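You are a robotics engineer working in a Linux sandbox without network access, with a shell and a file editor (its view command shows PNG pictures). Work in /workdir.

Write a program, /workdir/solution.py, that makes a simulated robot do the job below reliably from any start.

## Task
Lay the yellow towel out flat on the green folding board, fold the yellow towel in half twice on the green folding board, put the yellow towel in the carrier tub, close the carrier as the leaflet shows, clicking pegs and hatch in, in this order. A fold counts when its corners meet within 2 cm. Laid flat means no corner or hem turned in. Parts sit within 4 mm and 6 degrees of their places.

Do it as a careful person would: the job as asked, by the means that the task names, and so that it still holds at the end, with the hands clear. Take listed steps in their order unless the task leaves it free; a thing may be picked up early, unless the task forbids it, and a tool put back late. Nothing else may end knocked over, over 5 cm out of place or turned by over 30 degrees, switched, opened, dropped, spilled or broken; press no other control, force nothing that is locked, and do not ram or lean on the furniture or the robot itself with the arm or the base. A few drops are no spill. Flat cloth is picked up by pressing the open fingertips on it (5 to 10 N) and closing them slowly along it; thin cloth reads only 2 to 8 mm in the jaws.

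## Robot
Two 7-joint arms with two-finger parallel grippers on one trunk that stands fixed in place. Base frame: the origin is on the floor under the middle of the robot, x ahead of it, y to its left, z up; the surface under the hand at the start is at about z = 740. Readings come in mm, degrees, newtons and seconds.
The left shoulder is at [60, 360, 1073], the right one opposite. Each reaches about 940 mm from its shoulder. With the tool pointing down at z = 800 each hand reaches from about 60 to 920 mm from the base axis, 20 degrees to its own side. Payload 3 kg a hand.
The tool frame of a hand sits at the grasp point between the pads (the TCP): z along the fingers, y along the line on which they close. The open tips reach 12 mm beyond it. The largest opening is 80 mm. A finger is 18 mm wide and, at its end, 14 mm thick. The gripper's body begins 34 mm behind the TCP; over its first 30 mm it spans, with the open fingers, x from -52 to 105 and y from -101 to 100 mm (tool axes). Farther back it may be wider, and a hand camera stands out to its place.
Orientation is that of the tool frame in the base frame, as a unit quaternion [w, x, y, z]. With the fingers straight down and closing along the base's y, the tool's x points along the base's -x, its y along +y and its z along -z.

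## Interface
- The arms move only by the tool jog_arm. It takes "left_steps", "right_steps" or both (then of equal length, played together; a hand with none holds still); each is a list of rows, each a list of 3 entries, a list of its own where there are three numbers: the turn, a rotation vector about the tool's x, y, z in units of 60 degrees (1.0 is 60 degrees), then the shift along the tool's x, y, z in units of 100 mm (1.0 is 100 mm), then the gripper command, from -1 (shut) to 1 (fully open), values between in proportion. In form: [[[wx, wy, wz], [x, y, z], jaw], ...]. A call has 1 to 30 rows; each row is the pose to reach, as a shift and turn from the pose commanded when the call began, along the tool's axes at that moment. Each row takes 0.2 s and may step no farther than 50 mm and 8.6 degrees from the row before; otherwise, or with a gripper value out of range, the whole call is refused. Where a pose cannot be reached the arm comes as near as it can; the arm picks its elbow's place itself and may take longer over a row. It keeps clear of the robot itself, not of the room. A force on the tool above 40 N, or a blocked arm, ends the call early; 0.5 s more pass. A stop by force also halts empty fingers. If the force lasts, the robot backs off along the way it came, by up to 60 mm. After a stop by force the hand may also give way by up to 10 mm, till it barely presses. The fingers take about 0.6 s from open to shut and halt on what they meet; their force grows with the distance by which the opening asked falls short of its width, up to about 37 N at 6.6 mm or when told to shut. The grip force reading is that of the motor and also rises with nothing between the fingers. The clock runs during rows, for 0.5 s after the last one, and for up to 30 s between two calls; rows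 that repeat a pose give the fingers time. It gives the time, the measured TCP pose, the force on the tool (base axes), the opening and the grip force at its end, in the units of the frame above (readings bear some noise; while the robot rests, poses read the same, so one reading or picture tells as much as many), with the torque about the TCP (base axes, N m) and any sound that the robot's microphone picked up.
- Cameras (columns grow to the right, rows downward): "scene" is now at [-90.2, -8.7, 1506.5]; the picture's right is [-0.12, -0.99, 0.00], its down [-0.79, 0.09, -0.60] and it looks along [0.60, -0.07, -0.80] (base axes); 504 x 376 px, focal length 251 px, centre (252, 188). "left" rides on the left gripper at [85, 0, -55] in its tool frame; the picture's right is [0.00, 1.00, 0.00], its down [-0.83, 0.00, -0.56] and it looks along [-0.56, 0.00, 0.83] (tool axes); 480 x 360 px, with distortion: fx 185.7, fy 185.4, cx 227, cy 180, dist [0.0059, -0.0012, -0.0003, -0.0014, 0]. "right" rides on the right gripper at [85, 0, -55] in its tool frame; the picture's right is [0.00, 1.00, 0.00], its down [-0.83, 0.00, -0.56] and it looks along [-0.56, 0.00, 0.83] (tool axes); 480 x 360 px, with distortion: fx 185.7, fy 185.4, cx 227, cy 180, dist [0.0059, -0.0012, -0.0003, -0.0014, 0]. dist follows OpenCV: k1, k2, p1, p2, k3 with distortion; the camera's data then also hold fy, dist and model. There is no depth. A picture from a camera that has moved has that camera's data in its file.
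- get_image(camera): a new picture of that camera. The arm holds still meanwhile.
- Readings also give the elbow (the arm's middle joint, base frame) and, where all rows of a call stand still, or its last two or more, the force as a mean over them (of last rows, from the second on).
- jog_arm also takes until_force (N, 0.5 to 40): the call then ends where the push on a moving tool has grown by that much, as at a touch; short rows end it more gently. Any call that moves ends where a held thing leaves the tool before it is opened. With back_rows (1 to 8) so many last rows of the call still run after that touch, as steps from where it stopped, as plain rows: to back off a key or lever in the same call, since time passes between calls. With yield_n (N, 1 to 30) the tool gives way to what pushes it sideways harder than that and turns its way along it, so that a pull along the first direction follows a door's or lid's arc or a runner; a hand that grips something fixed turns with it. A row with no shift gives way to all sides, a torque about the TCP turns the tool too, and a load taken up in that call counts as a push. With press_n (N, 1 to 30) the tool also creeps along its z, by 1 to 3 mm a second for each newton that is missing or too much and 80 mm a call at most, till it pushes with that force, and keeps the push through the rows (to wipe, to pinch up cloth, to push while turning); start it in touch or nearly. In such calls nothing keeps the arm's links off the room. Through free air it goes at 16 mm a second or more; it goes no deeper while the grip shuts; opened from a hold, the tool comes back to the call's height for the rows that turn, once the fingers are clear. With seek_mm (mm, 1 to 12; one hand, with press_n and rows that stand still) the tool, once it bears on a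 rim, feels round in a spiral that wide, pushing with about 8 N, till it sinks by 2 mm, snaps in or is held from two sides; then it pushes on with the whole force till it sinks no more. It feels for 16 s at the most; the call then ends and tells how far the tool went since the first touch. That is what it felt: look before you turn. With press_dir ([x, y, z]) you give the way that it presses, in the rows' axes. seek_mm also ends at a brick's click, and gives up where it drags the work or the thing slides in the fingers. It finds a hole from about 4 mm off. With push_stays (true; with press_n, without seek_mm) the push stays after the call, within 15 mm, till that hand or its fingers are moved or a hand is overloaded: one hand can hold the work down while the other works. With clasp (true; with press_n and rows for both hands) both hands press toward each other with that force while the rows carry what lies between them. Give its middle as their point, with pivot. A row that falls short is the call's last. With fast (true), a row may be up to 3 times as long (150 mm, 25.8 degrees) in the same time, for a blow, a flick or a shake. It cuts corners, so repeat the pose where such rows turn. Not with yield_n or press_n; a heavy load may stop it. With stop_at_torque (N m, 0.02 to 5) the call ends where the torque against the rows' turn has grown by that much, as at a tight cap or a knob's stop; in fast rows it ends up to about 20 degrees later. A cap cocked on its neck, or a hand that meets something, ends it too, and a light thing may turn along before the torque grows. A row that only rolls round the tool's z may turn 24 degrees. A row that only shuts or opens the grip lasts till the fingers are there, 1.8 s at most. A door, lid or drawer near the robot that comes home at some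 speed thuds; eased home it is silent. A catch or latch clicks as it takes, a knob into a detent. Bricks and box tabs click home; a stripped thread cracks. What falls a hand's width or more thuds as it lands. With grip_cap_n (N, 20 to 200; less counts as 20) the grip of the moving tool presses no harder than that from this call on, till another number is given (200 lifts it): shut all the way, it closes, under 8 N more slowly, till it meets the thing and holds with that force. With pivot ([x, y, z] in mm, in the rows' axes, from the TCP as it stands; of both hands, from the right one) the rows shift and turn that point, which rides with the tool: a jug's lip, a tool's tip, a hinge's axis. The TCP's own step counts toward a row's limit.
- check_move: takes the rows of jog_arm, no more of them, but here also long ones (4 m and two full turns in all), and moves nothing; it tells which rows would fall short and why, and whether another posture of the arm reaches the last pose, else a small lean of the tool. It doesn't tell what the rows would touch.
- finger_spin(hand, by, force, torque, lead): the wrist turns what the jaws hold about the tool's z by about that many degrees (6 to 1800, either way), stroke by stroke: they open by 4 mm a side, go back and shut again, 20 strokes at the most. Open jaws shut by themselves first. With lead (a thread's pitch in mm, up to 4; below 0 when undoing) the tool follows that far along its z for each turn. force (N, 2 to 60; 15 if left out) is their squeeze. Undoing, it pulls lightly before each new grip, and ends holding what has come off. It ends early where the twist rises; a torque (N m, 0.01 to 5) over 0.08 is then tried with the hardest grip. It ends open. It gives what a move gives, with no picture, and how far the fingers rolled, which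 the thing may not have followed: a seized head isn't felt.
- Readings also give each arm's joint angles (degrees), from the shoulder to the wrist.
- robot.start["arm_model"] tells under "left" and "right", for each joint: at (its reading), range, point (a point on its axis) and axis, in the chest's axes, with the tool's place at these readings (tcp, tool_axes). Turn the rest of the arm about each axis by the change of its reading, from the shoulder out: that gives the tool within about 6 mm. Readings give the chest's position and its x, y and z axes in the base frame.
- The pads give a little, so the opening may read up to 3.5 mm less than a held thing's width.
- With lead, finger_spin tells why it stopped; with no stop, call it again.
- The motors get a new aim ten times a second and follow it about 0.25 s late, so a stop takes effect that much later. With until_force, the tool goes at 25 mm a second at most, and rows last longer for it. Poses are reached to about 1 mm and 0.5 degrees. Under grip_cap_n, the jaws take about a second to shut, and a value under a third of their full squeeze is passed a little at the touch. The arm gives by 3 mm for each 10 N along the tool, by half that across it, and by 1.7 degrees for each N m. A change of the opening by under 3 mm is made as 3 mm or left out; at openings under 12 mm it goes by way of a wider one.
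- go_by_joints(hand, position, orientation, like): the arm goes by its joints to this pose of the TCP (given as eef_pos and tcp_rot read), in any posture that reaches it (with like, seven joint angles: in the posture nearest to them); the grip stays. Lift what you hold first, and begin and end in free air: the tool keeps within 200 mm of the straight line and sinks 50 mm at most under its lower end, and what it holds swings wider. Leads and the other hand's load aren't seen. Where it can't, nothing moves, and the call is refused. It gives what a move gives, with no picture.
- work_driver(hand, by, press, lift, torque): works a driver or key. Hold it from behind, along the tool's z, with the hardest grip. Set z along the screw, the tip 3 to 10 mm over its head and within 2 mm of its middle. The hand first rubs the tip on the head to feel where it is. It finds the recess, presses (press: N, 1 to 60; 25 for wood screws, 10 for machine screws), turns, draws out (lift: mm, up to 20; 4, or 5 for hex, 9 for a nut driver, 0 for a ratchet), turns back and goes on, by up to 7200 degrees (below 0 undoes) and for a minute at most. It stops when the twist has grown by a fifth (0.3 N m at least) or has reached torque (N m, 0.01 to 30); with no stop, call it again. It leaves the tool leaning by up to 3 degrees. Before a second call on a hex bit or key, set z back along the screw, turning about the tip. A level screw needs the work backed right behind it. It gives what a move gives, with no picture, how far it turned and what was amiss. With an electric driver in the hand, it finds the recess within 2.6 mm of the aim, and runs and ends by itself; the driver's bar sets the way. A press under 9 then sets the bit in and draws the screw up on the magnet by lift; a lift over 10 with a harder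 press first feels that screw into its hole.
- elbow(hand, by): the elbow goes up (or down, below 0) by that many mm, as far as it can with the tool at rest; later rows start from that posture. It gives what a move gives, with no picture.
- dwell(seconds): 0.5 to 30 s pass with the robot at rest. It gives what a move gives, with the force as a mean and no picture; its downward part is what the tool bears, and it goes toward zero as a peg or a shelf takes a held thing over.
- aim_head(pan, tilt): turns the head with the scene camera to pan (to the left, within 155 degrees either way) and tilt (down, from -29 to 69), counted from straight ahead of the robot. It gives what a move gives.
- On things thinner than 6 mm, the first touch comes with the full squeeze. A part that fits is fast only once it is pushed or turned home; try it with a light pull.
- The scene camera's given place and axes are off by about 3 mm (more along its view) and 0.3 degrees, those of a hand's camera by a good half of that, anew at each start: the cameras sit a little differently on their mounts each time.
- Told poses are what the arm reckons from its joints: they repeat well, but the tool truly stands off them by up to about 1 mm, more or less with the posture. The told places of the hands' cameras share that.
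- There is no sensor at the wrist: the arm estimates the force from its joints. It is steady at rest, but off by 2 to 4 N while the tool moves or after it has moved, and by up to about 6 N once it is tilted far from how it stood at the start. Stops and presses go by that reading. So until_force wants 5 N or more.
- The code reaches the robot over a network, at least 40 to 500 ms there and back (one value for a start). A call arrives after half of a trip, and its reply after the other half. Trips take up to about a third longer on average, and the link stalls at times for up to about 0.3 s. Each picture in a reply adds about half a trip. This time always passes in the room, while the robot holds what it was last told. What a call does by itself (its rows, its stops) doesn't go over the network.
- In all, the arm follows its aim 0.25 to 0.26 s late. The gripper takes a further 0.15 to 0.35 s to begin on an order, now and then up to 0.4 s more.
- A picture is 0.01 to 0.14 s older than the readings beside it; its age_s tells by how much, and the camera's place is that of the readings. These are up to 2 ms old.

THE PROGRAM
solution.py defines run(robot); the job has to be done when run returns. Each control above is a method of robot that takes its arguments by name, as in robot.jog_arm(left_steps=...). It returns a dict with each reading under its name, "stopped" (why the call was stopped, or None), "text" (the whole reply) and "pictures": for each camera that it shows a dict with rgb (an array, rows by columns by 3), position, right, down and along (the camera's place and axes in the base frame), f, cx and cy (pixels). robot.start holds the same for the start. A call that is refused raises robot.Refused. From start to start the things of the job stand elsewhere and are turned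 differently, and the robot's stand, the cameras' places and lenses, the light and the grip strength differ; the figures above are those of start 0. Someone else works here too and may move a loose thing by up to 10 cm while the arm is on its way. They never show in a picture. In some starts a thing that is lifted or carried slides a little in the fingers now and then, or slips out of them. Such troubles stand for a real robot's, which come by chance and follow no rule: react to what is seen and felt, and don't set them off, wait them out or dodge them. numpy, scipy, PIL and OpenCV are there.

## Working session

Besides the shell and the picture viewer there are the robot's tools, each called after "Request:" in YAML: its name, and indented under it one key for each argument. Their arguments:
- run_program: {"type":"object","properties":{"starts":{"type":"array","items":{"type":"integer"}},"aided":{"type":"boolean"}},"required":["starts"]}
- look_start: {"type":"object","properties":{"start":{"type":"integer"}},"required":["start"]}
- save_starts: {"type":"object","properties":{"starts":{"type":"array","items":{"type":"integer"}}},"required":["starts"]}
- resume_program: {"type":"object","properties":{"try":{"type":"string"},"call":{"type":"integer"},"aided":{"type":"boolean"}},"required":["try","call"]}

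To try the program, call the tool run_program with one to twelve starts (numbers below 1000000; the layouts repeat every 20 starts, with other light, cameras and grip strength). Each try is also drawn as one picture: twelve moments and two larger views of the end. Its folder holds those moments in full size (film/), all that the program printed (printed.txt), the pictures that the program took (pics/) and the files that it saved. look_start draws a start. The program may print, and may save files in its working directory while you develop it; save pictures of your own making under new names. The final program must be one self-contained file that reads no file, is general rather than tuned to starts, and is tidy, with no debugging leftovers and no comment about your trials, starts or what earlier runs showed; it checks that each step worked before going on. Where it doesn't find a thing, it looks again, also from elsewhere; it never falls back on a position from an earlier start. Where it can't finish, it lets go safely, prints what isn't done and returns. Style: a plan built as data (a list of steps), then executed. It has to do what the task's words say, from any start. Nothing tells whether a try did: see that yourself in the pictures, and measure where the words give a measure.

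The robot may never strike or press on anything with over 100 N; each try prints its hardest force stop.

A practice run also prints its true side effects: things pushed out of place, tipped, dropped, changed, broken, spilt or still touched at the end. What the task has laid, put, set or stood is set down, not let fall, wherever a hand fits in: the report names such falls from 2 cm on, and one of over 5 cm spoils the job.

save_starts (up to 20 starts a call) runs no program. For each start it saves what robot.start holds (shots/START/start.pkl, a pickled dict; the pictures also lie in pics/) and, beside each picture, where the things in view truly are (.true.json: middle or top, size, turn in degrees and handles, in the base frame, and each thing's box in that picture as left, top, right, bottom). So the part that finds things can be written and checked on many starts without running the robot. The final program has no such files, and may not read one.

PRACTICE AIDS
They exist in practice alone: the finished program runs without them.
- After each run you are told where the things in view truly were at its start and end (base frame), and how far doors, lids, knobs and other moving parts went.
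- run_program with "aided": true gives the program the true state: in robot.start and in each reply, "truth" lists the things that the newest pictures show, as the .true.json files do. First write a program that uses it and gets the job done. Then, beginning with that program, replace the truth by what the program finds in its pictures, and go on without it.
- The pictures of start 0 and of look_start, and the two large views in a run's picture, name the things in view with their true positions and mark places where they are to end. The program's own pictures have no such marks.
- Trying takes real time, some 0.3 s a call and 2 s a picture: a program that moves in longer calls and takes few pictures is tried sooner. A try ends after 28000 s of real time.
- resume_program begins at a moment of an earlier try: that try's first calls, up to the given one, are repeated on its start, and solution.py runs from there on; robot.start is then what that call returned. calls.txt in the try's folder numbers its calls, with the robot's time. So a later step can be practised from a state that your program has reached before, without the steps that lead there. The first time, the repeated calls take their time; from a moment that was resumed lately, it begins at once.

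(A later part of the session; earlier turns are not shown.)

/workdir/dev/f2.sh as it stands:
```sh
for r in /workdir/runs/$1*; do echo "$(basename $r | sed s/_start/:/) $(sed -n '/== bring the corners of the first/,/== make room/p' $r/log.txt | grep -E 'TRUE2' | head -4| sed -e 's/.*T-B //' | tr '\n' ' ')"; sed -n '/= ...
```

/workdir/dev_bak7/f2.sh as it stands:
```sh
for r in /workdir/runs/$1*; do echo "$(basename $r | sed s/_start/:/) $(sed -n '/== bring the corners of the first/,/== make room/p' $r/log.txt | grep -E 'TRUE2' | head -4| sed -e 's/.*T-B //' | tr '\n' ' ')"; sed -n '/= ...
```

Request:
run_program:
  starts: [123,124,133,138,152,140,141,146,147,149,155,157]
  aided: true

```text
start 123: the program ran to its end; ended at 730 s after 349 calls; force stops 0; side effects: none; picture: runs/062_start123/film.png
truly, at the start (base frame, mm): yellow towel middle [494.0, -95.0, 764.0], its own corners [[630.0, -228.0, 758.0], [615.0, 76.0, 759.0], [454.0, -63.0, 764.0], [372.0, -229.0, 759.0]], 77% lying open; green folding board top [470.0, -97.0, 756.0], turned 89.0 degrees; carrier tub top [498.0, 228.0, 744.0], turned -90.0 degrees; carrier cover middle [474.0, -508.0, 795.0], turned -167.0 degrees; drinking bottle middle [687.0, -255.0, 790.0], turned -97.0 degrees; cover peg middle [694.0, 270.0, 750.0], turned 5.0 degrees; cover peg middle [772.0, 200.0, 750.0], turned 0.0 degrees; feeding hatch middle [679.0, -326.0, 776.0], turned 83.0 degrees; carrier tub middle [498.0, 228.0, 771.0], turned -90.0 degrees; peg block middle [685.0, 113.0, 751.0], turned -90.0 degrees; bottle block middle [682.0, -293.0, 757.0], turned -97.0 degrees; green folding board middle [470.0, -97.0, 748.0], turned -91.0 degrees; leaflet middle [847.0, -103.0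, 873.0], turned -87.0 degrees
truly, at the end (base frame, mm): yellow towel middle [501.0, 221.0, 760.0], its own corners [[569.0, 298.0, 762.0], [564.0, 290.0, 747.0], [575.0, 292.0, 751.0], [577.0, 297.0, 756.0]], 25% lying open; green folding board top [470.0, -97.0, 756.0], turned 89.0 degrees; carrier cover middle [498.0, 227.0, 848.0], turned -90.0 degrees; drinking bottle middle [583.0, 227.0, 882.0], turned -49.0 degrees; cover peg middle [352.0, 228.0, 802.0], turned 180.0 degrees; feeding hatch middle [418.0, 227.0, 873.0], turned 147.0 degrees
truly, parts that move: door lever turns from 0 (shut) to 40 (open) degrees: -0 at the start, -0 to -0 on the way, -0 at the end
Could not click the hatch in: the right hand was stopped in row 6 (right hand): the force on the tool changed by as much as was asked; the commanded pose now lies on the row's line, as far along as the tool got.
0 steps left

start 124: the program ran to its end; ended at 811 s after 380 calls; force stops 1, the hardest at 40 N; side effects: none; picture: runs/062_start124/film.png
truly, at the start (base frame, mm): yellow towel middle [529.0, -53.0, 764.0], its own corners [[666.0, -186.0, 759.0], [649.0, 119.0, 759.0], [489.0, -21.0, 764.0], [408.0, -188.0, 759.0]], 78% lying open; green folding board top [525.0, -53.0, 756.0], turned 92.0 degrees; carrier tub top [548.0, 278.0, 744.0], turned -90.0 degrees; carrier cover middle [505.0, -450.0, 795.0], turned 102.0 degrees; drinking bottle middle [766.0, -143.0, 757.0], turned 57.0 degrees; cover peg middle [756.0, 49.0, 750.0], turned 151.0 degrees; cover peg middle [740.0, -13.0, 750.0], turned -149.0 degrees; feeding hatch middle [751.0, -320.0, 776.0], turned 94.0 degrees; carrier tub middle [548.0, 278.0, 771.0], turned -90.0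 degrees; peg block middle [735.0, 163.0, 751.0], turned -90.0 degrees; green folding board middle [525.0, -53.0, 748.0], turned -88.0 degrees; bottle block middle [748.0, -287.0, 757.0], turned -86.0 degrees
truly, at the end (base frame, mm): yellow towel middle [551.0, 263.0, 764.0], its own corners [[613.0, 339.0, 764.0], [607.0, 339.0, 747.0], [620.0, 340.0, 751.0], [622.0, 335.0, 757.0]], 22% lying open; green folding board top [526.0, -53.0, 756.0], turned 92.0 degrees; carrier cover middle [547.0, 279.0, 848.0], turned -90.0 degrees; drinking bottle middle [631.0, 279.0, 882.0], turned -129.0 degrees; cover peg middle [694.0, 278.0, 802.0], turned -9.0 degrees; cover peg middle [402.0, 280.0, 802.0], turned 147.0 degrees; feeding hatch middle [467.0, 280.0, 873.0], turned 142.0 degrees
0 steps left

start 133: the program ran to its end; ended at 895 s after 396 calls; force stops 0; side effects: none; picture: runs/062_start133/film.png
truly, at the start (base frame, mm): yellow towel middle [437.0, -14.0, 764.0], its own corners [[574.0, -147.0, 759.0], [557.0, 158.0, 759.0], [397.0, 18.0, 764.0], [316.0, -149.0, 759.0]], 78% lying open; green folding board top [433.0, 7.0, 756.0], turned 89.0 degrees; carrier tub top [448.0, 328.0, 744.0], turned -90.0 degrees; carrier cover middle [435.0, -386.0, 795.0], turned 175.0 degrees; drinking bottle middle [640.0, -365.0, 757.0], turned -96.0 degrees; cover peg middle [665.0, 61.0, 750.0], turned -74.0 degrees; cover peg middle [638.0, -62.0, 750.0], turned -62.0 degrees; feeding hatch middle [646.0, -242.0, 776.0], turned 94.0 degrees; peg block middle [635.0, 213.0, 751.0], turned -90.0 degrees; carrier tub middle [448.0, 328.0, 771.0], turned -90.0 degrees; bottle block middle [644.0, -209.0, 757.0], turned -86.0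 degrees; leaflet middle [813.0, -38.0, 873.0], turned -86.0 degrees; green folding board middle [433.0, 7.0, 748.0], turned -91.0 degrees
truly, at the end (base frame, mm): yellow towel middle [445.0, 316.0, 761.0], its own corners [[516.0, 390.0, 768.0], [512.0, 388.0, 747.0], [523.0, 387.0, 750.0], [524.0, 395.0, 755.0]], 24% lying open; green folding board top [434.0, 7.0, 756.0], turned 89.0 degrees; carrier cover middle [449.0, 328.0, 848.0], turned -90.0 degrees; drinking bottle middle [540.0, 313.0, 883.0], turned -143.0 degrees; cover peg middle [302.0, 327.0, 802.0], turned -168.0 degrees; feeding hatch middle [369.0, 327.0, 873.0], turned -61.0 degrees
truly, parts that move: door lever turns from 0 (shut) to 40 (open) degrees: -0 at the start, -0 to -0 on the way, -0 at the end
Could not stand the bottle in the cover: the bottle is not in its place.
Could not stand the bottle in the cover: the bottle has moved.
Could not stand the bottle in the cover: the bottle is not in its place.
Could not stand the bottle in the cover: the bottle is not in the jaws as it should be.
2 steps left

start 138: the program ran to its end; ended at 788 s after 359 calls; force stops 0; side effects: none; picture: runs/062_start138/film.png
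truly, at the start (base frame, mm): yellow towel middle [490.0, 47.0, 764.0], its own corners [[628.0, -83.0, 759.0], [608.0, 221.0, 759.0], [449.0, 79.0, 764.0], [371.0, -89.0, 759.0]], 77% lying open; green folding board top [478.0, 46.0, 756.0], turned 91.0 degrees; carrier tub top [498.0, 378.0, 744.0], turned -90.0 degrees; carrier cover middle [498.0, -287.0, 795.0], turned -90.0 degrees; drinking bottle middle [687.0, 54.0, 757.0], turned -3.0 degrees; cover peg middle [669.0, 173.0, 750.0], turned -178.0 degrees; cover peg middle [743.0, 284.0, 750.0], turned -67.0 degrees; feeding hatch middle [721.0, -207.0, 776.0], turned 56.0 degrees; carrier tub middle [498.0, 378.0, 771.0], turned -90.0 degrees; green folding board middle [478.0, 46.0, 748.0], turned -89.0 degrees; peg block middle [685.0, 263.0, 751.0], turned -90.0 degrees; bottle block middle [739.0, -180.0, 757.0], turned -124.0 degrees; leaflet middle [874.0, 134.0, 873.0], turned -89.0 degrees
truly, at the end (base frame, mm): yellow towel middle [496.0, 371.0, 758.0], its own corners [[562.0, 449.0, 764.0], [561.0, 442.0, 747.0], [571.0, 442.0, 752.0], [574.0, 448.0, 758.0]], 26% lying open; green folding board top [478.0, 46.0, 756.0], turned 91.0 degrees; carrier cover middle [494.0, 378.0, 848.0], turned -90.0 degrees; drinking bottle middle [579.0, 378.0, 882.0], turned -46.0 degrees; cover peg middle [641.0, 378.0, 802.0], turned -12.0 degrees; cover peg middle [349.0, 377.0, 802.0], turned -168.0 degrees; feeding hatch middle [414.0, 378.0, 873.0], turned 92.0 degrees
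Could not make room for the second fold: the cover has moved.
0 steps left

start 152: the program ran to its end; ended at 821 s after 388 calls; force stops 0; side effects: none; picture: runs/062_start152/film.png
truly, at the start (base frame, mm): yellow towel middle [594.0, 55.0, 764.0], its own corners [[730.0, -78.0, 759.0], [715.0, 227.0, 759.0], [554.0, 87.0, 764.0], [472.0, -79.0, 759.0]], 77% lying open; green folding board top [569.0, 47.0, 756.0], turned 90.0 degrees; carrier tub top [598.0, 378.0, 744.0], turned -90.0 degrees; carrier cover middle [594.0, -311.0, 795.0], turned -88.0 degrees; drinking bottle middle [766.0, 85.0, 757.0], turned -18.0 degrees; cover peg middle [833.0, 81.0, 750.0], turned 85.0 degrees; cover peg middle [849.0, 354.0, 750.0], turned 71.0 degrees; feeding hatch middle [807.0, -169.0, 776.0], turned 90.0 degrees; carrier tub middle [598.0, 378.0, 771.0], turned -90.0 degrees; bottle block middle [807.0, -136.0, 757.0], turned -90.0 degrees; green folding board middle [569.0, 47.0, 748.0], turned -90.0 degrees; peg block middle [785.0, 263.0, 751.0], turned -90.0 degrees
truly, at the end (base frame, mm): yellow towel middle [597.0, 378.0, 760.0], its own corners [[660.0, 462.0, 751.0], [657.0, 441.0, 746.0], [673.0, 442.0, 750.0], [669.0, 459.0, 747.0]], 25% lying open; green folding board top [569.0, 47.0, 756.0], turned 90.0 degrees; carrier cover middle [597.0, 380.0, 848.0], turned -90.0 degrees; drinking bottle middle [683.0, 381.0, 882.0], turned -178.0 degrees; feeding hatch middle [517.0, 380.0, 873.0], turned 126.0 degrees
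Could not put the towel in the tub: a layer is missing from the jaws.
0 steps left

start 140: the program ran to its end; ended at 977 s after 481 calls; force stops 0; side effects: none; picture: runs/062_start140/film.png
truly, at the start (base frame, mm): yellow towel middle [444.0, 5.0, 764.0], its own corners [[580.0, -128.0, 759.0], [565.0, 176.0, 759.0], [404.0, 37.0, 764.0], [322.0, -129.0, 759.0]], 77% lying open; green folding board top [422.0, -27.0, 756.0], turned 91.0 degrees; carrier tub top [448.0, 328.0, 744.0], turned -90.0 degrees; carrier cover middle [466.0, -421.0, 795.0], turned 179.0 degrees; drinking bottle middle [643.0, 29.0, 757.0], turned 43.0 degrees; cover peg middle [653.0, 325.0, 750.0], turned 34.0 degrees; cover peg middle [649.0, 112.0, 750.0], turned 96.0 degrees; feeding hatch middle [657.0, -285.0, 776.0], turned 102.0 degrees; peg block middle [635.0, 213.0, 751.0], turned -90.0 degrees; carrier tub middle [448.0, 328.0, 771.0], turned -90.0 degrees; bottle block middle [650.0, -253.0, 757.0], turned -78.0 degrees; green folding board middle [422.0, -27.0, 748.0], turned -89.0 degrees; leaflet middle [813.0, 35.0, 873.0], turned -90.0 degrees
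truly, at the end (base frame, mm): yellow towel middle [446.0, 319.0, 760.0], its own corners [[511.0, 397.0, 761.0], [517.0, 388.0, 747.0], [523.0, 388.0, 752.0], [522.0, 393.0, 757.0]], 25% lying open; green folding board top [422.0, -27.0, 756.0], turned 91.0 degrees; carrier cover middle [447.0, 329.0, 848.0], turned -90.0 degrees; drinking bottle middle [643.0, 29.0, 757.0], turned 43.0 degrees; cover peg middle [302.0, 328.0, 802.0], turned -168.0 degrees; feeding hatch middle [435.0, 202.0, 768.0], turned 71.0 degrees
truly, parts that move: door lever turns from 0 (shut) to 40 (open) degrees: -0 at the start, -0 to -0 on the way, -0 at the end
Could not set the cover on the tub: the right hand was stopped in row 7 (right hand): the held thing left the tool; the commanded pose is now the measured one.
Could not set the cover on the tub: the right hand was stopped in row 7 (right hand): the held thing left the tool; the commanded pose is now the measured one.
Could not click the hatch in: the right hand was stopped (right hand): the held thing left the tool; the commanded pose is now the measured one.
Could not click the hatch in: the hatch cannot be made out.
Could not click the hatch in: the hatch cannot be made out.
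Could not click the hatch in: the hatch cannot be made out.
3 steps left

start 141: the program ran to its end; ended at 762 s after 382 calls; force stops 1, the hardest at 40 N; side effects: none; picture: runs/062_start141/film.png
truly, at the start (base frame, mm): yellow towel middle [541.0, -67.0, 764.0], its own corners [[672.0, -204.0, 759.0], [666.0, 101.0, 759.0], [501.0, -34.0, 764.0], [415.0, -198.0, 759.0]], 77% lying open; green folding board top [533.0, -49.0, 756.0], turned 90.0 degrees; carrier tub top [548.0, 278.0, 744.0], turned -90.0 degrees; carrier cover middle [489.0, -441.0, 795.0], turned -1.0 degrees; drinking bottle middle [801.0, -411.0, 757.0], turned 103.0 degrees; cover peg middle [838.0, 141.0, 750.0], turned 162.0 degrees; cover peg middle [725.0, -133.0, 750.0], turned 121.0 degrees; feeding hatch middle [745.0, -279.0, 776.0], turned 97.0 degrees; peg block middle [735.0, 163.0, 751.0], turned -90.0 degrees; bottle block middle [741.0, -246.0, 757.0], turned -83.0 degrees; carrier tub middle [548.0, 278.0, 771.0], turned -90.0 degrees; green folding board middle [533.0, -49.0, 748.0], turned -90.0 degrees; leaflet middle [912.0, -125.0, 873.0], turned -95.0 degrees
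truly, at the end (base frame, mm): yellow towel middle [550.0, 269.0, 762.0], its own corners [[614.0, 348.0, 761.0], [609.0, 339.0, 747.0], [626.0, 340.0, 751.0], [620.0, 344.0, 756.0]], 24% lying open; green folding board top [533.0, -49.0, 756.0], turned 90.0 degrees; carrier cover middle [550.0, 278.0, 848.0], turned -90.0 degrees; drinking bottle middle [635.0, 278.0, 882.0], turned -129.0 degrees; cover peg middle [403.0, 278.0, 802.0], turned -169.0 degrees; feeding hatch middle [470.0, 278.0, 873.0], turned 136.0 degrees
Could not click the far peg in: the left hand was stopped in row 7 (left hand): the held thing left the tool; the commanded pose is now the measured one.
0 steps left

start 146: the program ran to its end; ended at 795 s after 391 calls; force stops 1, the hardest at 40 N; side effects: none; picture: runs/062_start146/film.png
truly, at the start (base frame, mm): yellow towel middle [537.0, -95.0, 764.0], its own corners [[665.0, -235.0, 759.0], [666.0, 70.0, 759.0], [498.0, -61.0, 764.0], [408.0, -223.0, 759.0]], 76% lying open; green folding board top [538.0, -102.0, 756.0], turned 90.0 degrees; carrier tub top [548.0, 228.0, 744.0], turned -90.0 degrees; carrier cover middle [553.0, -537.0, 795.0], turned -176.0 degrees; drinking bottle middle [743.0, 16.0, 757.0], turned 135.0 degrees; cover peg middle [774.0, 193.0, 750.0], turned 43.0 degrees; cover peg middle [741.0, -111.0, 750.0], turned -50.0 degrees; feeding hatch middle [751.0, -356.0, 776.0], turned 93.0 degrees; green folding board middle [538.0, -102.0, 748.0], turned -90.0 degrees; carrier tub middle [548.0, 228.0, 771.0], turned -90.0 degrees; bottle block middle [750.0, -323.0, 757.0], turned -87.0 degrees; peg block middle [735.0, 113.0, 751.0], turned -90.0 degrees
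truly, at the end (base frame, mm): yellow towel middle [545.0, 215.0, 760.0], its own corners [[610.0, 292.0, 775.0], [608.0, 289.0, 747.0], [617.0, 291.0, 751.0], [618.0, 294.0, 756.0]], 24% lying open; green folding board top [538.0, -102.0, 756.0], turned 90.0 degrees; carrier cover middle [545.0, 229.0, 848.0], turned -91.0 degrees; drinking bottle middle [630.0, 227.0, 882.0], turned -69.0 degrees; cover peg middle [399.0, 229.0, 802.0], turned -171.0 degrees; feeding hatch middle [465.0, 229.0, 873.0], turned 140.0 degrees
truly, parts that move: door lever turns from 0 (shut) to 40 (open) degrees: -0 at the start, -0 to -0 on the way, -0 at the end
0 steps left

start 147: the program ran to its end; ended at 916 s after 390 calls; force stops 0; side effects: none; picture: runs/062_start147/film.png
truly, at the start (base frame, mm): yellow towel middle [544.0, 105.0, 764.0], its own corners [[680.0, -28.0, 759.0], [665.0, 276.0, 759.0], [504.0, 137.0, 764.0], [422.0, -29.0, 759.0]], 77% lying open; green folding board top [526.0, 98.0, 756.0], turned 89.0 degrees; carrier tub top [548.0, 428.0, 744.0], turned -90.0 degrees; carrier cover middle [616.0, -346.0, 795.0], turned -83.0 degrees; drinking bottle middle [783.0, 76.0, 757.0], turned -34.0 degrees; cover peg middle [781.0, 199.0, 750.0], turned -135.0 degrees; cover peg middle [772.0, 419.0, 750.0], turned 138.0 degrees; feeding hatch middle [764.0, -99.0, 776.0], turned 103.0 degrees; carrier tub middle [548.0, 428.0, 771.0], turned -90.0 degrees; green folding board middle [526.0, 98.0, 748.0], turned -91.0 degrees; bottle block middle [757.0, -67.0, 757.0], turned -77.0 degrees; peg block middle [735.0, 313.0, 751.0], turned -90.0 degrees
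truly, at the end (base frame, mm): yellow towel middle [549.0, 414.0, 759.0], its own corners [[609.0, 497.0, 762.0], [610.0, 490.0, 747.0], [620.0, 491.0, 751.0], [623.0, 494.0, 756.0]], 26% lying open; green folding board top [526.0, 98.0, 756.0], turned 89.0 degrees; carrier cover middle [549.0, 428.0, 848.0], turned -90.0 degrees; drinking bottle middle [634.0, 428.0, 882.0], turned 97.0 degrees; feeding hatch middle [469.0, 428.0, 873.0], turned 73.0 degrees
truly, parts that move: door lever turns from 0 (shut) to 40 (open) degrees: -0 at the start, -0 to -0 on the way, -0 at the end
0 steps left

start 149: the program ran to its end; ended at 787 s after 331 calls; force stops 0; side effects: none; picture: runs/062_start149/film.png
truly, at the start (base frame, mm): yellow towel middle [433.0, -56.0, 764.0], its own corners [[570.0, -188.0, 759.0], [553.0, 117.0, 759.0], [393.0, -24.0, 764.0], [312.0, -191.0, 759.0]], 77% lying open; green folding board top [434.0, -47.0, 756.0], turned 89.0 degrees; carrier tub top [448.0, 278.0, 744.0], turned -90.0 degrees; carrier cover middle [445.0, -463.0, 795.0], turned -88.0 degrees; drinking bottle middle [634.0, -127.0, 757.0], turned 137.0 degrees; cover peg middle [639.0, -17.0, 750.0], turned 143.0 degrees; cover peg middle [668.0, 57.0, 750.0], turned -6.0 degrees; feeding hatch middle [638.0, -294.0, 776.0], turned 92.0 degrees; bottle block middle [637.0, -261.0, 757.0], turned -88.0 degrees; peg block middle [635.0, 163.0, 751.0], turned -90.0 degrees; green folding board middle [434.0, -47.0, 748.0], turned -91.0 degrees; carrier tub middle [448.0, 278.0, 771.0], turned -90.0 degrees; leaflet middle [819.0, -79.0, 873.0], turned -90.0 degrees
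truly, at the end (base frame, mm): yellow towel middle [447.0, 267.0, 761.0], its own corners [[505.0, 351.0, 761.0], [512.0, 339.0, 747.0], [519.0, 343.0, 751.0], [523.0, 347.0, 755.0]], 24% lying open; green folding board top [435.0, -47.0, 756.0], turned 89.0 degrees; carrier cover middle [448.0, 280.0, 848.0], turned -90.0 degrees; drinking bottle middle [534.0, 280.0, 882.0], turned -72.0 degrees; cover peg middle [302.0, 279.0, 802.0], turned -169.0 degrees; feeding hatch middle [368.0, 280.0, 873.0], turned 160.0 degrees
truly, parts that move: door lever turns from 0 (shut) to 40 (open) degrees: -0 at the start, -0 to -0 on the way, -0 at the end
0 steps left

start 155: the program ran to its end; ended at 845 s after 439 calls; force stops 0; side effects: none; picture: runs/062_start155/film.png
truly, at the start (base frame, mm): yellow towel middle [435.0, -76.0, 764.0], its own corners [[565.0, -215.0, 759.0], [562.0, 90.0, 759.0], [396.0, -42.0, 764.0], [307.0, -206.0, 759.0]], 76% lying open; green folding board top [438.0, -102.0, 756.0], turned 90.0 degrees; carrier tub top [448.0, 228.0, 744.0], turned -90.0 degrees; carrier cover middle [430.0, -466.0, 795.0], turned -90.0 degrees; drinking bottle middle [630.0, -101.0, 757.0], turned 175.0 degrees; cover peg middle [641.0, 229.0, 750.0], turned -73.0 degrees; cover peg middle [636.0, -13.0, 750.0], turned -28.0 degrees; feeding hatch middle [635.0, -350.0, 776.0], turned 90.0 degrees; green folding board middle [438.0, -102.0, 748.0], turned -90.0 degrees; bottle block middle [635.0, -317.0, 757.0], turned -90.0 degrees; leaflet middle [799.0, -202.0, 873.0], turned -85.0 degrees; peg block middle [635.0, 113.0, 751.0], turned -90.0 degrees; carrier tub middle [448.0, 228.0, 771.0], turned -90.0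 degrees
truly, at the end (base frame, mm): yellow towel middle [449.0, 219.0, 760.0], its own corners [[517.0, 299.0, 761.0], [509.0, 293.0, 747.0], [520.0, 293.0, 751.0], [520.0, 296.0, 756.0]], 24% lying open; green folding board top [438.0, -102.0, 756.0], turned 90.0 degrees; carrier cover middle [448.0, 229.0, 848.0], turned -90.0 degrees; drinking bottle middle [534.0, 230.0, 882.0], turned -43.0 degrees; cover peg middle [302.0, 229.0, 802.0], turned 169.0 degrees; feeding hatch middle [368.0, 229.0, 873.0], turned 159.0 degrees
truly, parts that move: door lever turns from 0 (shut) to 40 (open) degrees: -0 at the start, -0 to -0 on the way, -0 at the end
Could not set the cover on the tub: the right hand was stopped in row 6 (right hand): the held thing left the tool; the commanded pose is now the measured one.
Could not click the far peg in: the peg far has moved.
Could not click the far peg in: the left hand was stopped in row 3 (left hand): the held thing left the tool; the commanded pose is now the measured one.
0 steps left

start 157: the program ran to its end; ended at 878 s after 440 calls; force stops 0; side effects: none; picture: runs/062_start157/film.png
truly, at the start (base frame, mm): yellow towel middle [432.0, -8.0, 764.0], its own corners [[563.0, -146.0, 759.0], [558.0, 159.0, 759.0], [392.0, 25.0, 764.0], [305.0, -138.0, 759.0]], 77% lying open; green folding board top [419.0, 1.0, 756.0], turned 91.0 degrees; carrier tub top [448.0, 328.0, 744.0], turned -90.0 degrees; carrier cover middle [430.0, -334.0, 795.0], turned -91.0 degrees; drinking bottle middle [728.0, -260.0, 757.0], turned 53.0 degrees; cover peg middle [619.0, -55.0, 750.0], turned 20.0 degrees; cover peg middle [628.0, 2.0, 750.0], turned -57.0 degrees; feeding hatch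 middle [635.0, -250.0, 776.0], turned 90.0 degrees; peg block middle [635.0, 213.0, 751.0], turned -90.0 degrees; carrier tub middle [448.0, 328.0, 771.0], turned -90.0 degrees; bottle block middle [635.0, -217.0, 757.0], turned -90.0 degrees; green folding board middle [419.0, 1.0, 748.0], turned -89.0 degrees; leaflet middle [818.0, 33.0, 873.0], turned -88.0 degrees
truly, at the end (base frame, mm): yellow towel middle [454.0, 321.0, 759.0], its own corners [[516.0, 403.0, 760.0], [520.0, 390.0, 747.0], [532.0, 391.0, 750.0], [532.0, 397.0, 755.0]], 26% lying open; green folding board top [419.0, 1.0, 756.0], turned 91.0 degrees; carrier cover middle [458.0, 329.0, 848.0], turned -90.0 degrees; drinking bottle middle [728.0, -260.0, 757.0], turned 53.0 degrees; cover peg middle [312.0, 330.0, 819.0], turned 16.0 degrees; feeding hatch middle [635.0, -250.0, 776.0], turned 90.0 degrees
truly, parts that move: door lever turns from 0 (shut) to 40 (open) degrees: -0 at the start, -0 to -0 on the way, -0 at the end
Could not click the near peg in: the peg near does not click in.
Could not click the near peg in: the peg near does not click in.
Could not click the near peg in: the peg near does not click in.
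Could not click the near peg in: the peg near does not click in.
5 steps left
```

```bash
cd /workdir; sh dev/f2.sh 062 | grep -E '^062|tub' | cut -c1-200; cat dev/sec.sh; echo; sed -n '/== stand the bottle/,$p' runs/062_start133/log.txt | cut -c1-220 | head -90
```

```text
062:123 [[-11,6],[-13,11]] [[0,9],[-4,13]] 
   tub TL [11,2,4] TR [13,7,9] BR [5,8,15] GAP 14.8 left 12.4 
062:124 [[-6,7],[-3,7]] [[1,11],[1,10]] 
   tub TL [13,0,4] TR [15,-4,10] BR [6,0,18] GAP 15.5 left 11.5 
062:133 [[-7,7],[-9,8]] [[3,11],[-5,13]] 
   tub TL [12,-1,3] TR [12,6,8] BR [4,1,21] GAP 13.4 left 11.9 
062:138 [[-11,4],[-4,5]] [[-3,8],[1,11]] 
   tub TL [10,1,5] TR [14,6,11] BR [1,7,17] GAP 15.2 left 13.3 
062:140 [[-6,2],[-2,6]] [[5,4],[3,9]] [[4,7],[1,9]] 
   tub TL [6,0,5] TR [5,5,10] BR [-6,9,14] GAP 15.0 left 13.0 
062:141 [[-6,8],[-4,10]] [[4,10],[-1,13]] 
   tub TL [17,0,4] TR [11,5,9] BR [5,8,14] GAP 17.0 left 13.0 
062:146 [[-10,6],[-5,8]] [[1,10],[-1,11]] 
   tub TL [8,3,4] TR [9,5,9] BR [2,3,28] GAP 10.3 left 11.2 
062:147 [[-11,5],[-5,7]] [[-1,10],[-1,12]] 
   tub TL [11,1,4] TR [13,4,9] BR [0,7,15] GAP 13.6 left 12.8 
062:149 [[-11,3],[-3,9]] [[0,7],[2,11]] 
   tub TL [7,3,4] TR [11,7,8] BR [-6,11,14] GAP 17.5 right 13.6 
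062:152 [[-4,2],[-2,4]] [[9,10],[3,12]] 
   tub TL [15,2,4] TR [11,18,1] BR [2,22,5] GAP 23.9 left 13.4 
062:155 [[-3,5],[-3,9]] [[6,8],[2,12]] 
   tub TL [12,0,4] TR [11,4,9] BR [8,7,14] GAP 12.0 right 12.1 
062:157 [[-11,6],[-3,8]] [[0,11],[1,12]] 
   tub TL [12,1,3] TR [12,7,7] BR [-4,13,12] GAP 20.0 left 12.4 
#!/bin/bash
# sec.sh RUN from to : log lines between calls
awk -v a=$2 -v b=$3 '/^#/{n=substr($1,2)+0} n>=a && n<=b' /workdir/runs/$1/log.txt | grep -v ' picture ' | sed -e "s/, 'press_dir.*//" -e 's/; the commanded pose.*//' -e 's/the force on the tool changed by as much as was asked/until/' | cut -c1-${4:-170}

== stand the bottle in the cover 316
#317 t721 jog r [367.3,326.3,951.9] F [-3,0,1] op 39.6 g 0 J [64,36,2,89,2,40,-189]  
#318 t724 go_ r [741.6,-446.8,1020.] F [-1,0,-1] op 39.6 g 0 J [-6,23,-1,97,1,53,-95]  
#319 t728 go_ r [160.6,-959.9,1079.9] F [0,-1,0] op 39.6 g 0 J [-73,10,-8,104,1,66,-2]  
#320 t732 go_ l [487.2,328.1,1002.7] F [2,-3,-2] op 79.6 g 0 J [7,5,-4,120,2,88,2]  
#321 picture left
#322 t736 go_ l [159.5,960.8,1079.9] F [0,0,0] op 79.6 g 0 J [-73,10,-8,104,2,66,-2]  
#323 t738 jog r [160.6,-959.8,1079.8] F [1,0,0] op 79.6 g 0 J [-73,10,-8,104,1,66,-1]  
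#324 t741 go_ r [638.1,-363.4,902.1] F [1,1,-1] op 79.6 g 0 J [3,26,-4,106,2,65,-2]  
#325 t742 jog r [638.7,-364.,852.5] F [0,-1,-1] op 79.6 g 0 J [3,31,-4,106,2,60,-2]  
#326 picture right
PLAN bottle direct 0.7 best 0.7 right home take z [4,0,-9] 0.3 put z [-3,9,-4] 0.5 w 34.0 54.0
#327 t748 jog r [638.,-364.,919.2] F [1,1,-2] op 79.6 g 0 J [3,25,-4,105,2,67,-2]  
#328 t751 go_ r [611.1,-360.3,906.7] F [-1,0,0] op 79.6 g 0 J [25,12,-22,143,11,1,0]  
#329 t752 jog r [609.7,-361.3,822.5] F [-2,0,0] op 79.6 g 0 J [8,25,-4,140,15,-10,-5]  
#330 picture right
CORR bottle [2.5,-0.3,0.] 0.3 87.3
#331 t754 jog r [612.5,-360.9,822.4] F [-2,0,0] op 53.7 g 0 J [10,26,-6,140,16,-10,-5]  
#332 t757 jog r [611.7,-360.3,782.3] F [-2,0,1] op 53.7 g 0 J [6,32,-2,138,15,-15,-4]  {'until_force': 12}
#333 t759 jog r [613.,-360.9,757.] F [-2,1,0] op 53.7 g 0 J [4,37,0,136,13,-17,-3]  {'until_force': 10}
#334 t762 jog r [612.9,-360.8,757.] F [-2,1,0] op 32.8 g 38 J [4,37,0,136,13,-17,-3]  
#335 t764 jog r [612.2,-361.6,802.2] F [-2,0,-1] op 32.8 g 38 J [7,29,-3,139,14,-12,-4]  
#336 t766 jog r [611.4,-361.,903.4] F [-3,2,-1] op 32.6 g 37 J [25,13,-22,142,13,1,-2]  
#337 t770 go_ r [532.8,328.5,996.6] F [0,0,2] op 32.6 g 38 J [48,49,0,70,79,54,72]  
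#338 t771 jog r [532.3,328.2,963.4] F [0,0,1] op 32.6 g 37 J [47,51,1,70,80,52,69]  
#339 picture right
LINE bottle [0.4,0.1,-0.] 0.1 76.0
#340 t777 jog r [534.,327.7,920.5] F [-1,-1,3] op 32.6 g 38 J [46,56,2,68,80,52,66]  {'until_force': 7}
    | stopped in row 26 (right hand): the force on the tool changed by as much as was asked; the commanded pose now lies on the row's line, as far along as the tool got
LACK [0.9,-0.5,7.5] [-1.3,-1.2,2.7] [4.,-36.,-10.]
#341 t780 jog r [533.9,327.9,920.4] F [-2,-2,8] op 32.6 g 38 J [46,56,2,68,80,52,66]  {'press_n': 9, 'press_dir': [-0.9059901513682322, -0.0011396102532934549, 0.4232972323465376]}
PUSH 9 {} [533.9,327.9,920.4]
LACK [0.8,-0.3,7.4]
#342 t782 jog r [534.,327.8,920.2] F [-1,-1,2] op 53.7 g 0 J [46,56,2,68,80,52,66]  
#343 t784 jog r [541.5,302.4,947.9] F [0,1,0] op 53.7 g 0 J [44,50,2,74,80,53,65]  
#344 t785 jog r [541.4,302.6,980.8] F [1,1,0] op 53.7 g 0 J [44,47,2,75,78,54,68]  
#345 t788 go_ r [766.8,-484.8,1028.] F [-2,1,0] op 53.7 g 0 J [-16,28,-2,89,40,60,33]  
#346 t792 go_ r [161.1,-960.,1079.6] F [1,0,1] op 53.7 g 0 J [-75,10,-6,104,1,66,-1]  
#347 t795 go_ l [545.2,327.9,992.4] F [1,0,-1] op 79.6 g 0 J [-2,5,6,122,0,70,3] like [8, 5, -5, 123, 1, 70, 3] 
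#348 picture left
CHECK bottle [-17.7,11.2,0.] 73.8 
#349 t797 go_ l [487.6,328.1,1002.6] F [2,-2,-1] op 79.6 g 0 J [7,5,-4,120,2,88,3]  
#350 picture left
TROUBLE Trouble('the bottle is not in its place') 
== stand the bottle in the cover 350
#351 t799 go_ l [486.7,328.3,1002.6] F [1,-3,0] op 79.6 g 0 J [7,5,-4,120,2,88,3]  
#352 picture left
#353 t802 go_ l [527.4,340.,992.] F [1,0,0] op 79.6 g 0 J [7,2,-5,126,1,70,2]  
#354 picture left
PLAN bottle direct 0.1 best 0.1 left home take z [0,0,-10] 0.0 put z [0,0,-10] 0.0 w 34.0 54.0
#355 t811 go_ l [515.4,349.1,978.6] F [0,-2,0] op 79.6 g 0 J [1,-8,0,143,0,45,-53]  
#356 picture left
CORR bottle [0.5,17.7,0.] 0.0 63.5
#357 t814 go_ l [528.,349.1,991.8] F [1,-1,-1] op 79.6 g 0 J [0,2,2,126,0,69,1]  
#358 picture left
AGAIN bottle [0.8,9.8,0.]
TROUBLE Trouble('the bottle has moved') 
== stand the bottle in the cover 358
#359 t816 go_ l [487.3,328.6,1002.5] F [2,-2,0] op 79.6 g 0 J [1,5,3,120,2,88,3] like [9, 5, -5, 120, 2, 89, 2] 
#360 picture left
#361 t818 go_ l [528.5,358.7,993.] F [0,-1,-1] op 79.6 g 0 J [-1,2,1,126,0,70,0]  
#362 picture left
PLAN bottle direct 0.1 best 0.1 left home take z [0,0,-10] 0.0 put z [0,0,-10] 0.0 w 34.0 54.0
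#363 t828 go_ l [516.3,362.2,978.] F [0,0,0] op 79.6 g 0 J [0,-8,0,143,0,45,-54]  
#364 picture left
CORR bottle [0.4,5.2,0.] 0.0 58.1
#365 t830 jog l [516.8,367.7,978.1] F [0,-2,-2] op 53.7 g 0 J [0,-8,-1,143,0,45,-55]  
#366 t832 jog l [516.5,367.9,938.8] F [-1,-1,1] op 53.7 g 0 J [0,-3,-1,145,0,39,-55]  {'until_force': 12}
#367 t834 jog l [516.,366.8,912.8] F [-1,-1,-1] op 53.7 g 0 J [0,0,-1,145,-1,35,-54]  {'until_force': 10}
#368 t836 jog l [515.5,366.5,912.8] F [-1,-4,0] op 34.1 g 39 J [0,0,-1,146,0,34,-55]  
#369 t838 jog l [517.3,368.,958.6] F [0,-1,0] op 33.4 g 36 J [0,-6,-1,144,0,42,-54]  
#370 t840 go_ l [532.2,328.,979.9] F [0,-1,-1] op 33.4 g 36 J [2,-5,2,140,0,46,-50]  
#371 t841 jog l [532.6,327.9,963.3] F [1,-1,1] op 33.4 g 36 J [2,-4,2,140,1,43,-50]  
#372 picture left
LINE bottle [1.1,1.,0.] 0.2 86.7
#373 t848 jog l [534.,330.,908.2] F [-1,0,5] op 33.0 g 34 J [2,3,2,142,1,34,-51]  {'until_force': 7}
LACK [0.4,1.,-4.8] [-0.9,-0.3,5.1] [-13.,-44.,19.]
#374 t850 jog l [534.,330.,908.1] F [0,-2,1] op 54.1 g 0 J [2,3,2,142,1,34,-51]  
#375 t852 jog l [533.8,328.9,951.5] F [0,0,0] op 54.1 g 0 J [2,-2,2,141,0,42,-50]  
#376 t853 jog l [533.8,328.9,951.4] F [0,0,0] op 80.1 g 0 J [2,-2,2,141,0,42,-50]  
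#377 t856 go_ l [545.9,329.6,992.6] F [0,0,-1] op 80.1 g 0 J [2,4,1,122,1,70,3]  
#378 picture left
CHECK bottle [7.4,-12.4,-15.] 90.9 
#379 t858 go_ l [487.6,329.,1002.4] F [1,-2,-1] op 80.1 g 0 J [2,5,1,120,2,88,3]  
#380 picture left
TROUBLE Trouble('the bottle is not in its place') 
== stand the bottle in the cover 380
#381 t860 go_ l [487.6,328.,1002.6] F [1,-2,0] op 80.1 g 0 J [2,5,1,120,2,88,3]  
#382 picture left
#383 t862 go_ l [553.9,316.8,977.6] F [0,-2,-1] op 80.1 g 0 J [3,7,2,122,1,68,4]  
```

```bash
cd /workdir; sed -n '/== click the near peg/,$p' runs/062_start157/log.txt | cut -c1-230 | head -120
```

```text
== click the near peg in 223
#224 t450 go_ l [487.3,328.,1002.8] F [2,1,2] op 80.0 g 0 J [0,5,4,120,2,89,3] like [9, 5, -5, 120, 2, 89, 2] 
#225 picture left
#226 t453 go_ l [623.,-59.4,912.7] F [2,0,1] op 80.0 g 0 J [38,47,-6,69,14,79,29]  
#227 t454 jog l [623.9,-59.6,844.5] F [0,0,0] op 80.0 g 0 J [38,52,-5,70,15,72,28]  
#228 picture left
PLAN peg near direct inf best 8.8 left [547.6,407.1,876.] take z [0,0,-10] 0.1 put z [0,0,-10] 0.0 w 20.0 40.0
#229 t459 jog l [623.4,-59.5,911.5] F [1,1,0] op 80.0 g 0 J [38,47,-6,70,14,78,29]  
#230 t460 go_ l [610.7,-56.5,903.3] F [1,0,-1] op 80.0 g 0 J [48,36,-13,93,10,52,52]  
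#231 t461 jog l [611.3,-57.4,819.6] F [2,0,0] op 80.0 g 0 J [47,44,-11,92,11,45,51]  
#232 picture left
CORR peg near [-0.3,0.1,0.] 0.5 89.4
#233 t463 jog l [609.8,-55.5,817.4] F [2,0,0] op 40.0 g 0 J [46,44,-11,93,11,44,50]  
#234 t465 jog l [610.6,-56.5,779.8] F [2,1,1] op 40.0 g 0 J [46,48,-10,91,12,42,50]  {'until_force': 12}
#235 t467 jog l [610.4,-57.2,753.4] F [2,0,1] op 40.0 g 0 J [46,52,-10,90,12,40,50]  {'until_force': 10}
#236 t470 jog l [610.5,-56.6,753.4] F [0,1,-1] op 18.6 g 30 J [47,52,-11,90,14,40,49]  
#237 t472 jog l [610.7,-56.,798.4] F [0,0,-2] op 18.6 g 30 J [48,46,-12,92,12,42,50]  
#238 t473 jog l [610.2,-55.9,899.8] F [1,1,-1] op 18.6 g 31 J [49,36,-14,93,10,52,51]  
#239 t477 go_ l [547.4,407.5,919.3] F [1,0,0] op 18.6 g 31 J [-3,4,-2,139,0,37,-96]  
#240 t481 jog l [547.7,406.7,879.4] F [2,1,1] op 18.6 g 31 J [-9,9,3,140,-1,31,-95]  {'until_force': 7}
    | stopped in row 14 (left hand): the force on the tool changed by as much as was asked; the commanded pose now lies on the row's line, as far along as the tool got
#241 t482 jog l [547.7,406.6,879.4] F [1,0,0] op 39.6 g 0 J [-9,9,3,140,-2,31,-94]  
#242 t484 jog l [547.4,407.,924.6] F [0,0,0] op 39.6 g 0 J [-9,3,4,139,0,38,-96]  
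#243 t485 jog l [547.5,407.,924.5] F [0,0,0] op 79.6 g 0 J [-9,3,4,139,1,38,-96]  
#244 t488 go_ l [559.7,407.3,970.3] F [1,1,0] op 79.6 g 0 J [-4,9,-1,121,-2,68,-4]  
#245 picture left
PLAN peg near direct 7.2 best 7.2 left home take z [0,-10,-1] 1.9 put z [1,0,-10] 5.3 w 20.0 40.0
#246 t495 go_ l [544.8,456.2,1047.6] F [4,2,1] op 79.6 g 0 J [-45,22,11,114,60,109,-140]  
#247 t497 jog l [545.2,456.6,910.8] F [4,2,1] op 79.6 g 0 J [-43,37,10,110,56,101,-150]  
#248 picture left
#249 t498 jog l [544.9,457.6,1046.3] F [4,2,0] op 79.6 g 0 J [-45,22,11,114,60,109,-140]  
#250 t502 go_ l [557.4,407.8,970.3] F [1,0,0] op 79.6 g 0 J [-3,8,-2,121,-1,68,-5]  
#251 picture left
AGAIN peg near [0.1,-0.3,0.]
#252 t507 go_ l [544.7,456.5,1046.8] F [5,2,1] op 79.6 g 0 J [-45,22,11,114,60,109,-140]  
#253 t508 jog l [546.,456.3,911.4] F [5,2,0] op 79.6 g 0 J [-43,38,10,110,56,101,-150]  
#254 t509 jog l [545.,457.1,911.5] F [5,2,1] op 39.6 g 0 J [-43,37,10,110,55,101,-150]  
#255 t511 jog l [544.3,430.5,893.] F [4,2,0] op 39.6 g 0 J [-42,38,11,113,57,98,-152]  {'until_force': 12}
#256 t512 jog l [545.8,414.9,881.1] F [4,2,1] op 39.6 g 0 J [-41,39,12,114,57,96,-153]  {'until_force': 10}
#257 t515 jog l [545.6,414.8,880.9] F [4,1,1] op 18.6 g 33 J [-41,39,12,113,57,96,-153]  
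#258 t517 jog l [545.,414.8,925.6] F [4,2,0] op 18.6 g 33 J [-42,33,12,116,58,98,-150]  
#259 t518 jog l [545.,414.5,994.2] F [5,2,0] op 18.6 g 33 J [-43,24,13,118,60,102,-144]  
#260 t520 go_ l [474.,501.9,911.4] F [2,1,1] op 18.6 g 33 J [-39,12,14,128,13,70,-121]  
#261 t522 go_ l [533.2,563.1,975.5] F [0,1,-1] op 18.6 g 33 J [-33,-1,13,138,-36,38,-97] like [-41, -1, 21, 138, -35, 37, -97] 
#262 go_by_joints REFUSED it found no way there; nothing moved [-39,-27,30,158,-131,-27,-50]
#263 t524 go_ l [555.8,426.,1033.3] F [2,2,-1] op 18.6 g 33 J [-34,-14,20,148,-84,6,-73]  
#264 go_by_joints REFUSED it found no way there; nothing moved [-39,-27,30,158,-131,-27,-50]
#265 t526 go_ l [490.8,347.3,1013.1] F [1,1,-2] op 18.6 g 33 J [-37,-20,25,153,-106,-11,-62]  
#266 t527 go_ l [380.6,316.2,976.1] F [2,-1,-1] op 18.6 g 33 J [-39,-26,29,158,-132,-27,-48]  
#267 t531 jog l [296.8,328.5,856.4] F [1,0,0] op 18.6 g 32 J [-88,-10,87,158,-151,-22,-28]  
#268 picture left
LINE peg near [9.,0.9,0.] 0.1 78.6
#269 t532 jog l [297.5,329.5,890.5] F [2,1,-1] op 18.6 g 32 J [-67,-17,64,158,-149,-30,-31]  
#270 t533 go_ l [305.8,329.,891.4] F [1,0,-1] op 18.6 g 33 J [-72,-17,69,157,-147,-30,-33]  
#271 t534 jog l [305.1,328.5,856.5] F [-1,2,2] op 18.8 g 32 J [-92,-14,88,158,-143,-24,-38]  
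#272 picture left
LINE peg near [0.4,1.,0.] 0.1 80.0
#273 t539 jog l [306.1,330.3,814.7] F [1,0,1] op 18.8 g 33 J [-123,-15,116,160,-127,-17,-58]  {'until_force': 7}
    | stopped in row 23 (left hand): the force on the tool changed by as much as was asked; the commanded pose now lies on the row's line, as far along as the tool got
LACK [0.,0.7,-2.3] [1.3,0.4,0.6] [14.,22.,16.]
#274 t541 jog l [305.9,330.,814.1] F [1,3,17] op 18.8 g 33 J [-124,-15,116,160,-126,-17,-59]  {'press_n': 17, 'press_dir': [-0.04596198551619783, 0.002274712512717802, 0.9989405996206147]}
PUSH 17 {} [305.9,330.,814.1]
#275 t543 jog l [305.9,329.9,813.9] F [0,3,25] op 18.8 g 33 J [-124,-14,117,160,-126,-16,-59]  {'press_n': 24, 'press_dir': [-0.04596198551619783, 0.002274712512717802, 0.9989405996206147]}
PUSH 24 {} [305.9,329.9,813.9]
LACK [-0.2,0.3,-3.1]
#276 t546 jog l [306.3,329.7,814.7] F [2,0,0] op 39.8 g 0 J [-123,-14,116,160,-127,-17,-59]  
#277 t547 jog l [305.7,330.2,854.1] F [1,0,-1] op 39.8 g 0 J [-95,-15,91,158,-141,-24,-41]  
#278 t549 jog l [305.4,329.8,857.7] F [2,0,0] op 0.0 g 25 J [-92,-15,88,158,-141,-25,-40]  
#279 t550 jog l [306.2,329.5,849.2] F [2,1,0] op 0.0 g 25 J [-98,-15,93,158,-140,-23,-42]  {'until_force': 7}
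    | stopped in row 5 (left hand): the force on the tool changed by as much as was asked; the commanded pose now lies on the row's line, as far along as the tool got
#280 t553 jog l [306.3,329.5,849.] F [0,2,13] op 0.0 g 26 J [-99,-15,94,158,-139,-24,-43]  {'press_n': 14, 'press_dir': [-0.04996452235091894, 0.002098677832965232, 0.9987487882633944]}
PUSH 14 {} [306.3,329.5,849.]
#281 t555 jog l [305.6,329.5,848.4] F [-5,0,22] op 0.0 g 26 J [-100,-15,95,158,-139,-24,-43]  {'press_n': 22, 'press_dir': [-0.04797217613784006, 9.594435227568012e-05, 0.998848667772692]}
PUSH 22 {} [305.6,329.5,848.4]
#282 t557 jog l [305.9,329.4,848.4] F [-6,1,27] op 0.0 g 25 J [-100,-15,95,158,-139,-24,-43]  {'press_n': 30, 'press_dir': [-0.04397853847322507, 8.795707694645013e-05, 0.999032472153589]}
PUSH 30 {} [305.9,329.4,848.4]
PROUD peg near 17.4
#283 t558 jog l [306.,329.6,854.5] F [1,0,0] op 0.0 g 26 J [-93,-14,88,158,-141,-23,-41]  
TROUBLE Trouble('the peg near does not click in') 
#284 t560 jog l [305.9,330.1,854.4] F [1,0,0] op 40.0 g 0 J [-93,-14,88,158,-141,-23,-41]  
#285 t561 jog l [305.8,329.9,920.7] F [1,0,0] op 40.0 g 0 J [-42,-13,42,154,-164,-33,-13]  
    | left hand out of reach, approached as far as the arm can: row 6 (row 6: joint 5, 6 at its end (1 is at the shoulder); short by 4.0 mm and 0.0 degrees)
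== click the near peg in 285
#286 t563 jog l [305.7,329.8,920.7] F [1,-1,0] op 80.0 g 0 J [-42,-13,43,154,-164,-33,-13]  
#287 t564 jog l [305.9,329.6,921.7] F [1,-1,0] op 80.0 g 0 J [-42,-13,42,154,-164,-33,-14]  
    | left hand out of reach, approached as far as the arm can: row 1 (row 1: joint 5, 6 at its end (1 is at the shoulder); short by 33.0 mm and 0.0 degrees)
#288 t566 go_ l [622.8,361.1,1034.7] F [1,1,-3] op 80.0 g 0 J [-20,-3,22,136,-81,28,-6]  
#289 t569 go_ l [496.4,329.8,1002.] F [2,1,1] op 80.0 g 0 J [8,7,-5,118,2,89,2]  
#290 picture left
#291 t573 go_ l [159.8,960.5,1080.] F [1,0,0] op 80.0 g 0 J [-74,10,-7,104,2,66,-2]  
#292 t576 go_ r [740.8,-430.8,1019.6] F [-1,1,2] op 80.0 g 0 J [-2,29,-7,85,12,71,28]  
#293 t579 go_ r [323.9,329.6,938.9] F [-1,0,0] op 80.0 g 0 J [70,48,-8,65,22,76,57]  
#294 t580 jog r [322.8,329.9,904.3] F [0,0,1] op 80.0 g 0 J [70,50,-8,66,22,73,57]  
#295 picture right
PLAN peg near direct 10.2 best 10.2 left home take z [1,0,-10] 5.2 put z [1,0,-10] 5.0 w 20.0 40.0
#296 t584 jog r [322.3,330.2,938.1] F [0,-1,0] op 80.0 g 0 J [70,48,-8,65,22,76,58]  
#297 t587 go_ r [740.6,-430.9,1019.1] F [0,1,2] op 80.0 g 0 J [-3,29,-6,85,11,71,28]  
#298 t590 go_ r [160.7,-959.7,1079.7] F [0,1,1] op 80.0 g 0 J [-74,10,-6,104,1,66,-1]  
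#299 t593 go_ l [491.1,756.3,1106.2] F [1,2,-2] op 80.0 g 0 J [-62,-7,17,134,-69,17,-23]  
#300 t596 go_ l [300.,331.4,916.] F [2,0,-1] op 80.0 g 0 J [-53,-25,45,163,-140,-31,-44]  
#301 t597 jog l [299.4,331.2,881.9] F [1,-1,0] op 80.0 g 0 J [-71,-13,69,157,-152,-27,-27]  
#302 picture left
#303 t603 jog l [300.,330.8,915.7] F [1,1,-1] op 80.0 g 0 J [-52,-24,44,162,-143,-31,-40]  
#304 t607 go_ l [559.8,359.8,1119.9] F [2,0,-1] op 80.0 g 0 J [-2,-10,2,123,0,67,0]  
   via [-61.,35.,95.,126.,-32.,81.,41.]
#305 t610 go_ l [503.4,257.8,948.6] F [2,2,-1] op 80.0 g 0 J [-29,12,46,124,-15,74,20]  
#306 t612 go_ l [462.2,160.2,1000.3] F [1,0,-1] op 80.0 g 0 J [-61,33,95,127,-31,80,40]  
#307 t614 go_ l [317.1,331.,921.4] F [1,0,1] op 80.0 g 0 J [-108,76,104,162,-58,91,54]  
#308 t615 jog l [316.1,332.5,904.1] F [1,0,0] op 80.0 g 0 J [-107,75,101,163,-61,89,54]  
#309 picture left
AGAIN peg near [-0.3,1.5,0.]
#310 t620 jog l [316.1,331.1,938.6] F [1,0,0] op 80.0 g 0 J [-108,77,108,162,-55,93,54]  
   via [-87.,28.,96.,128.,-51.,106.,24.]
#311 t622 go_ l [454.,469.5,1024.8] F [2,3,-1] op 80.0 g 0 J [-87,26,95,128,-50,105,23]  
#312 t625 go_ l [480.1,409.6,978.9] F [1,2,0] op 80.0 g 0 J [-43,8,47,125,-25,86,12]  
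#313 t627 go_ l [560.2,359.9,1119.3] F [1,0,0] op 80.0 g 0 J [1,-10,-1,123,0,67,0]  
#314 t631 go_ l [299.5,331.5,916.] F [2,0,0] op 80.0 g 0 J [-52,-24,44,163,-141,-31,-43]  
#315 t632 jog l [299.8,330.6,881.7] F [1,-1,-1] op 80.0 g 0 J [-72,-14,70,157,-151,-28,-29]  
#316 t633 jog l [300.2,331.3,882.4] F [2,0,0] op 40.0 g 0 J [-72,-14,69,157,-151,-28,-30]  
#317 t635 jog l [299.3,331.4,842.5] F [2,1,0] op 40.0 g 0 J [-102,-12,97,159,-142,-20,-40]  {'until_force': 12}
```

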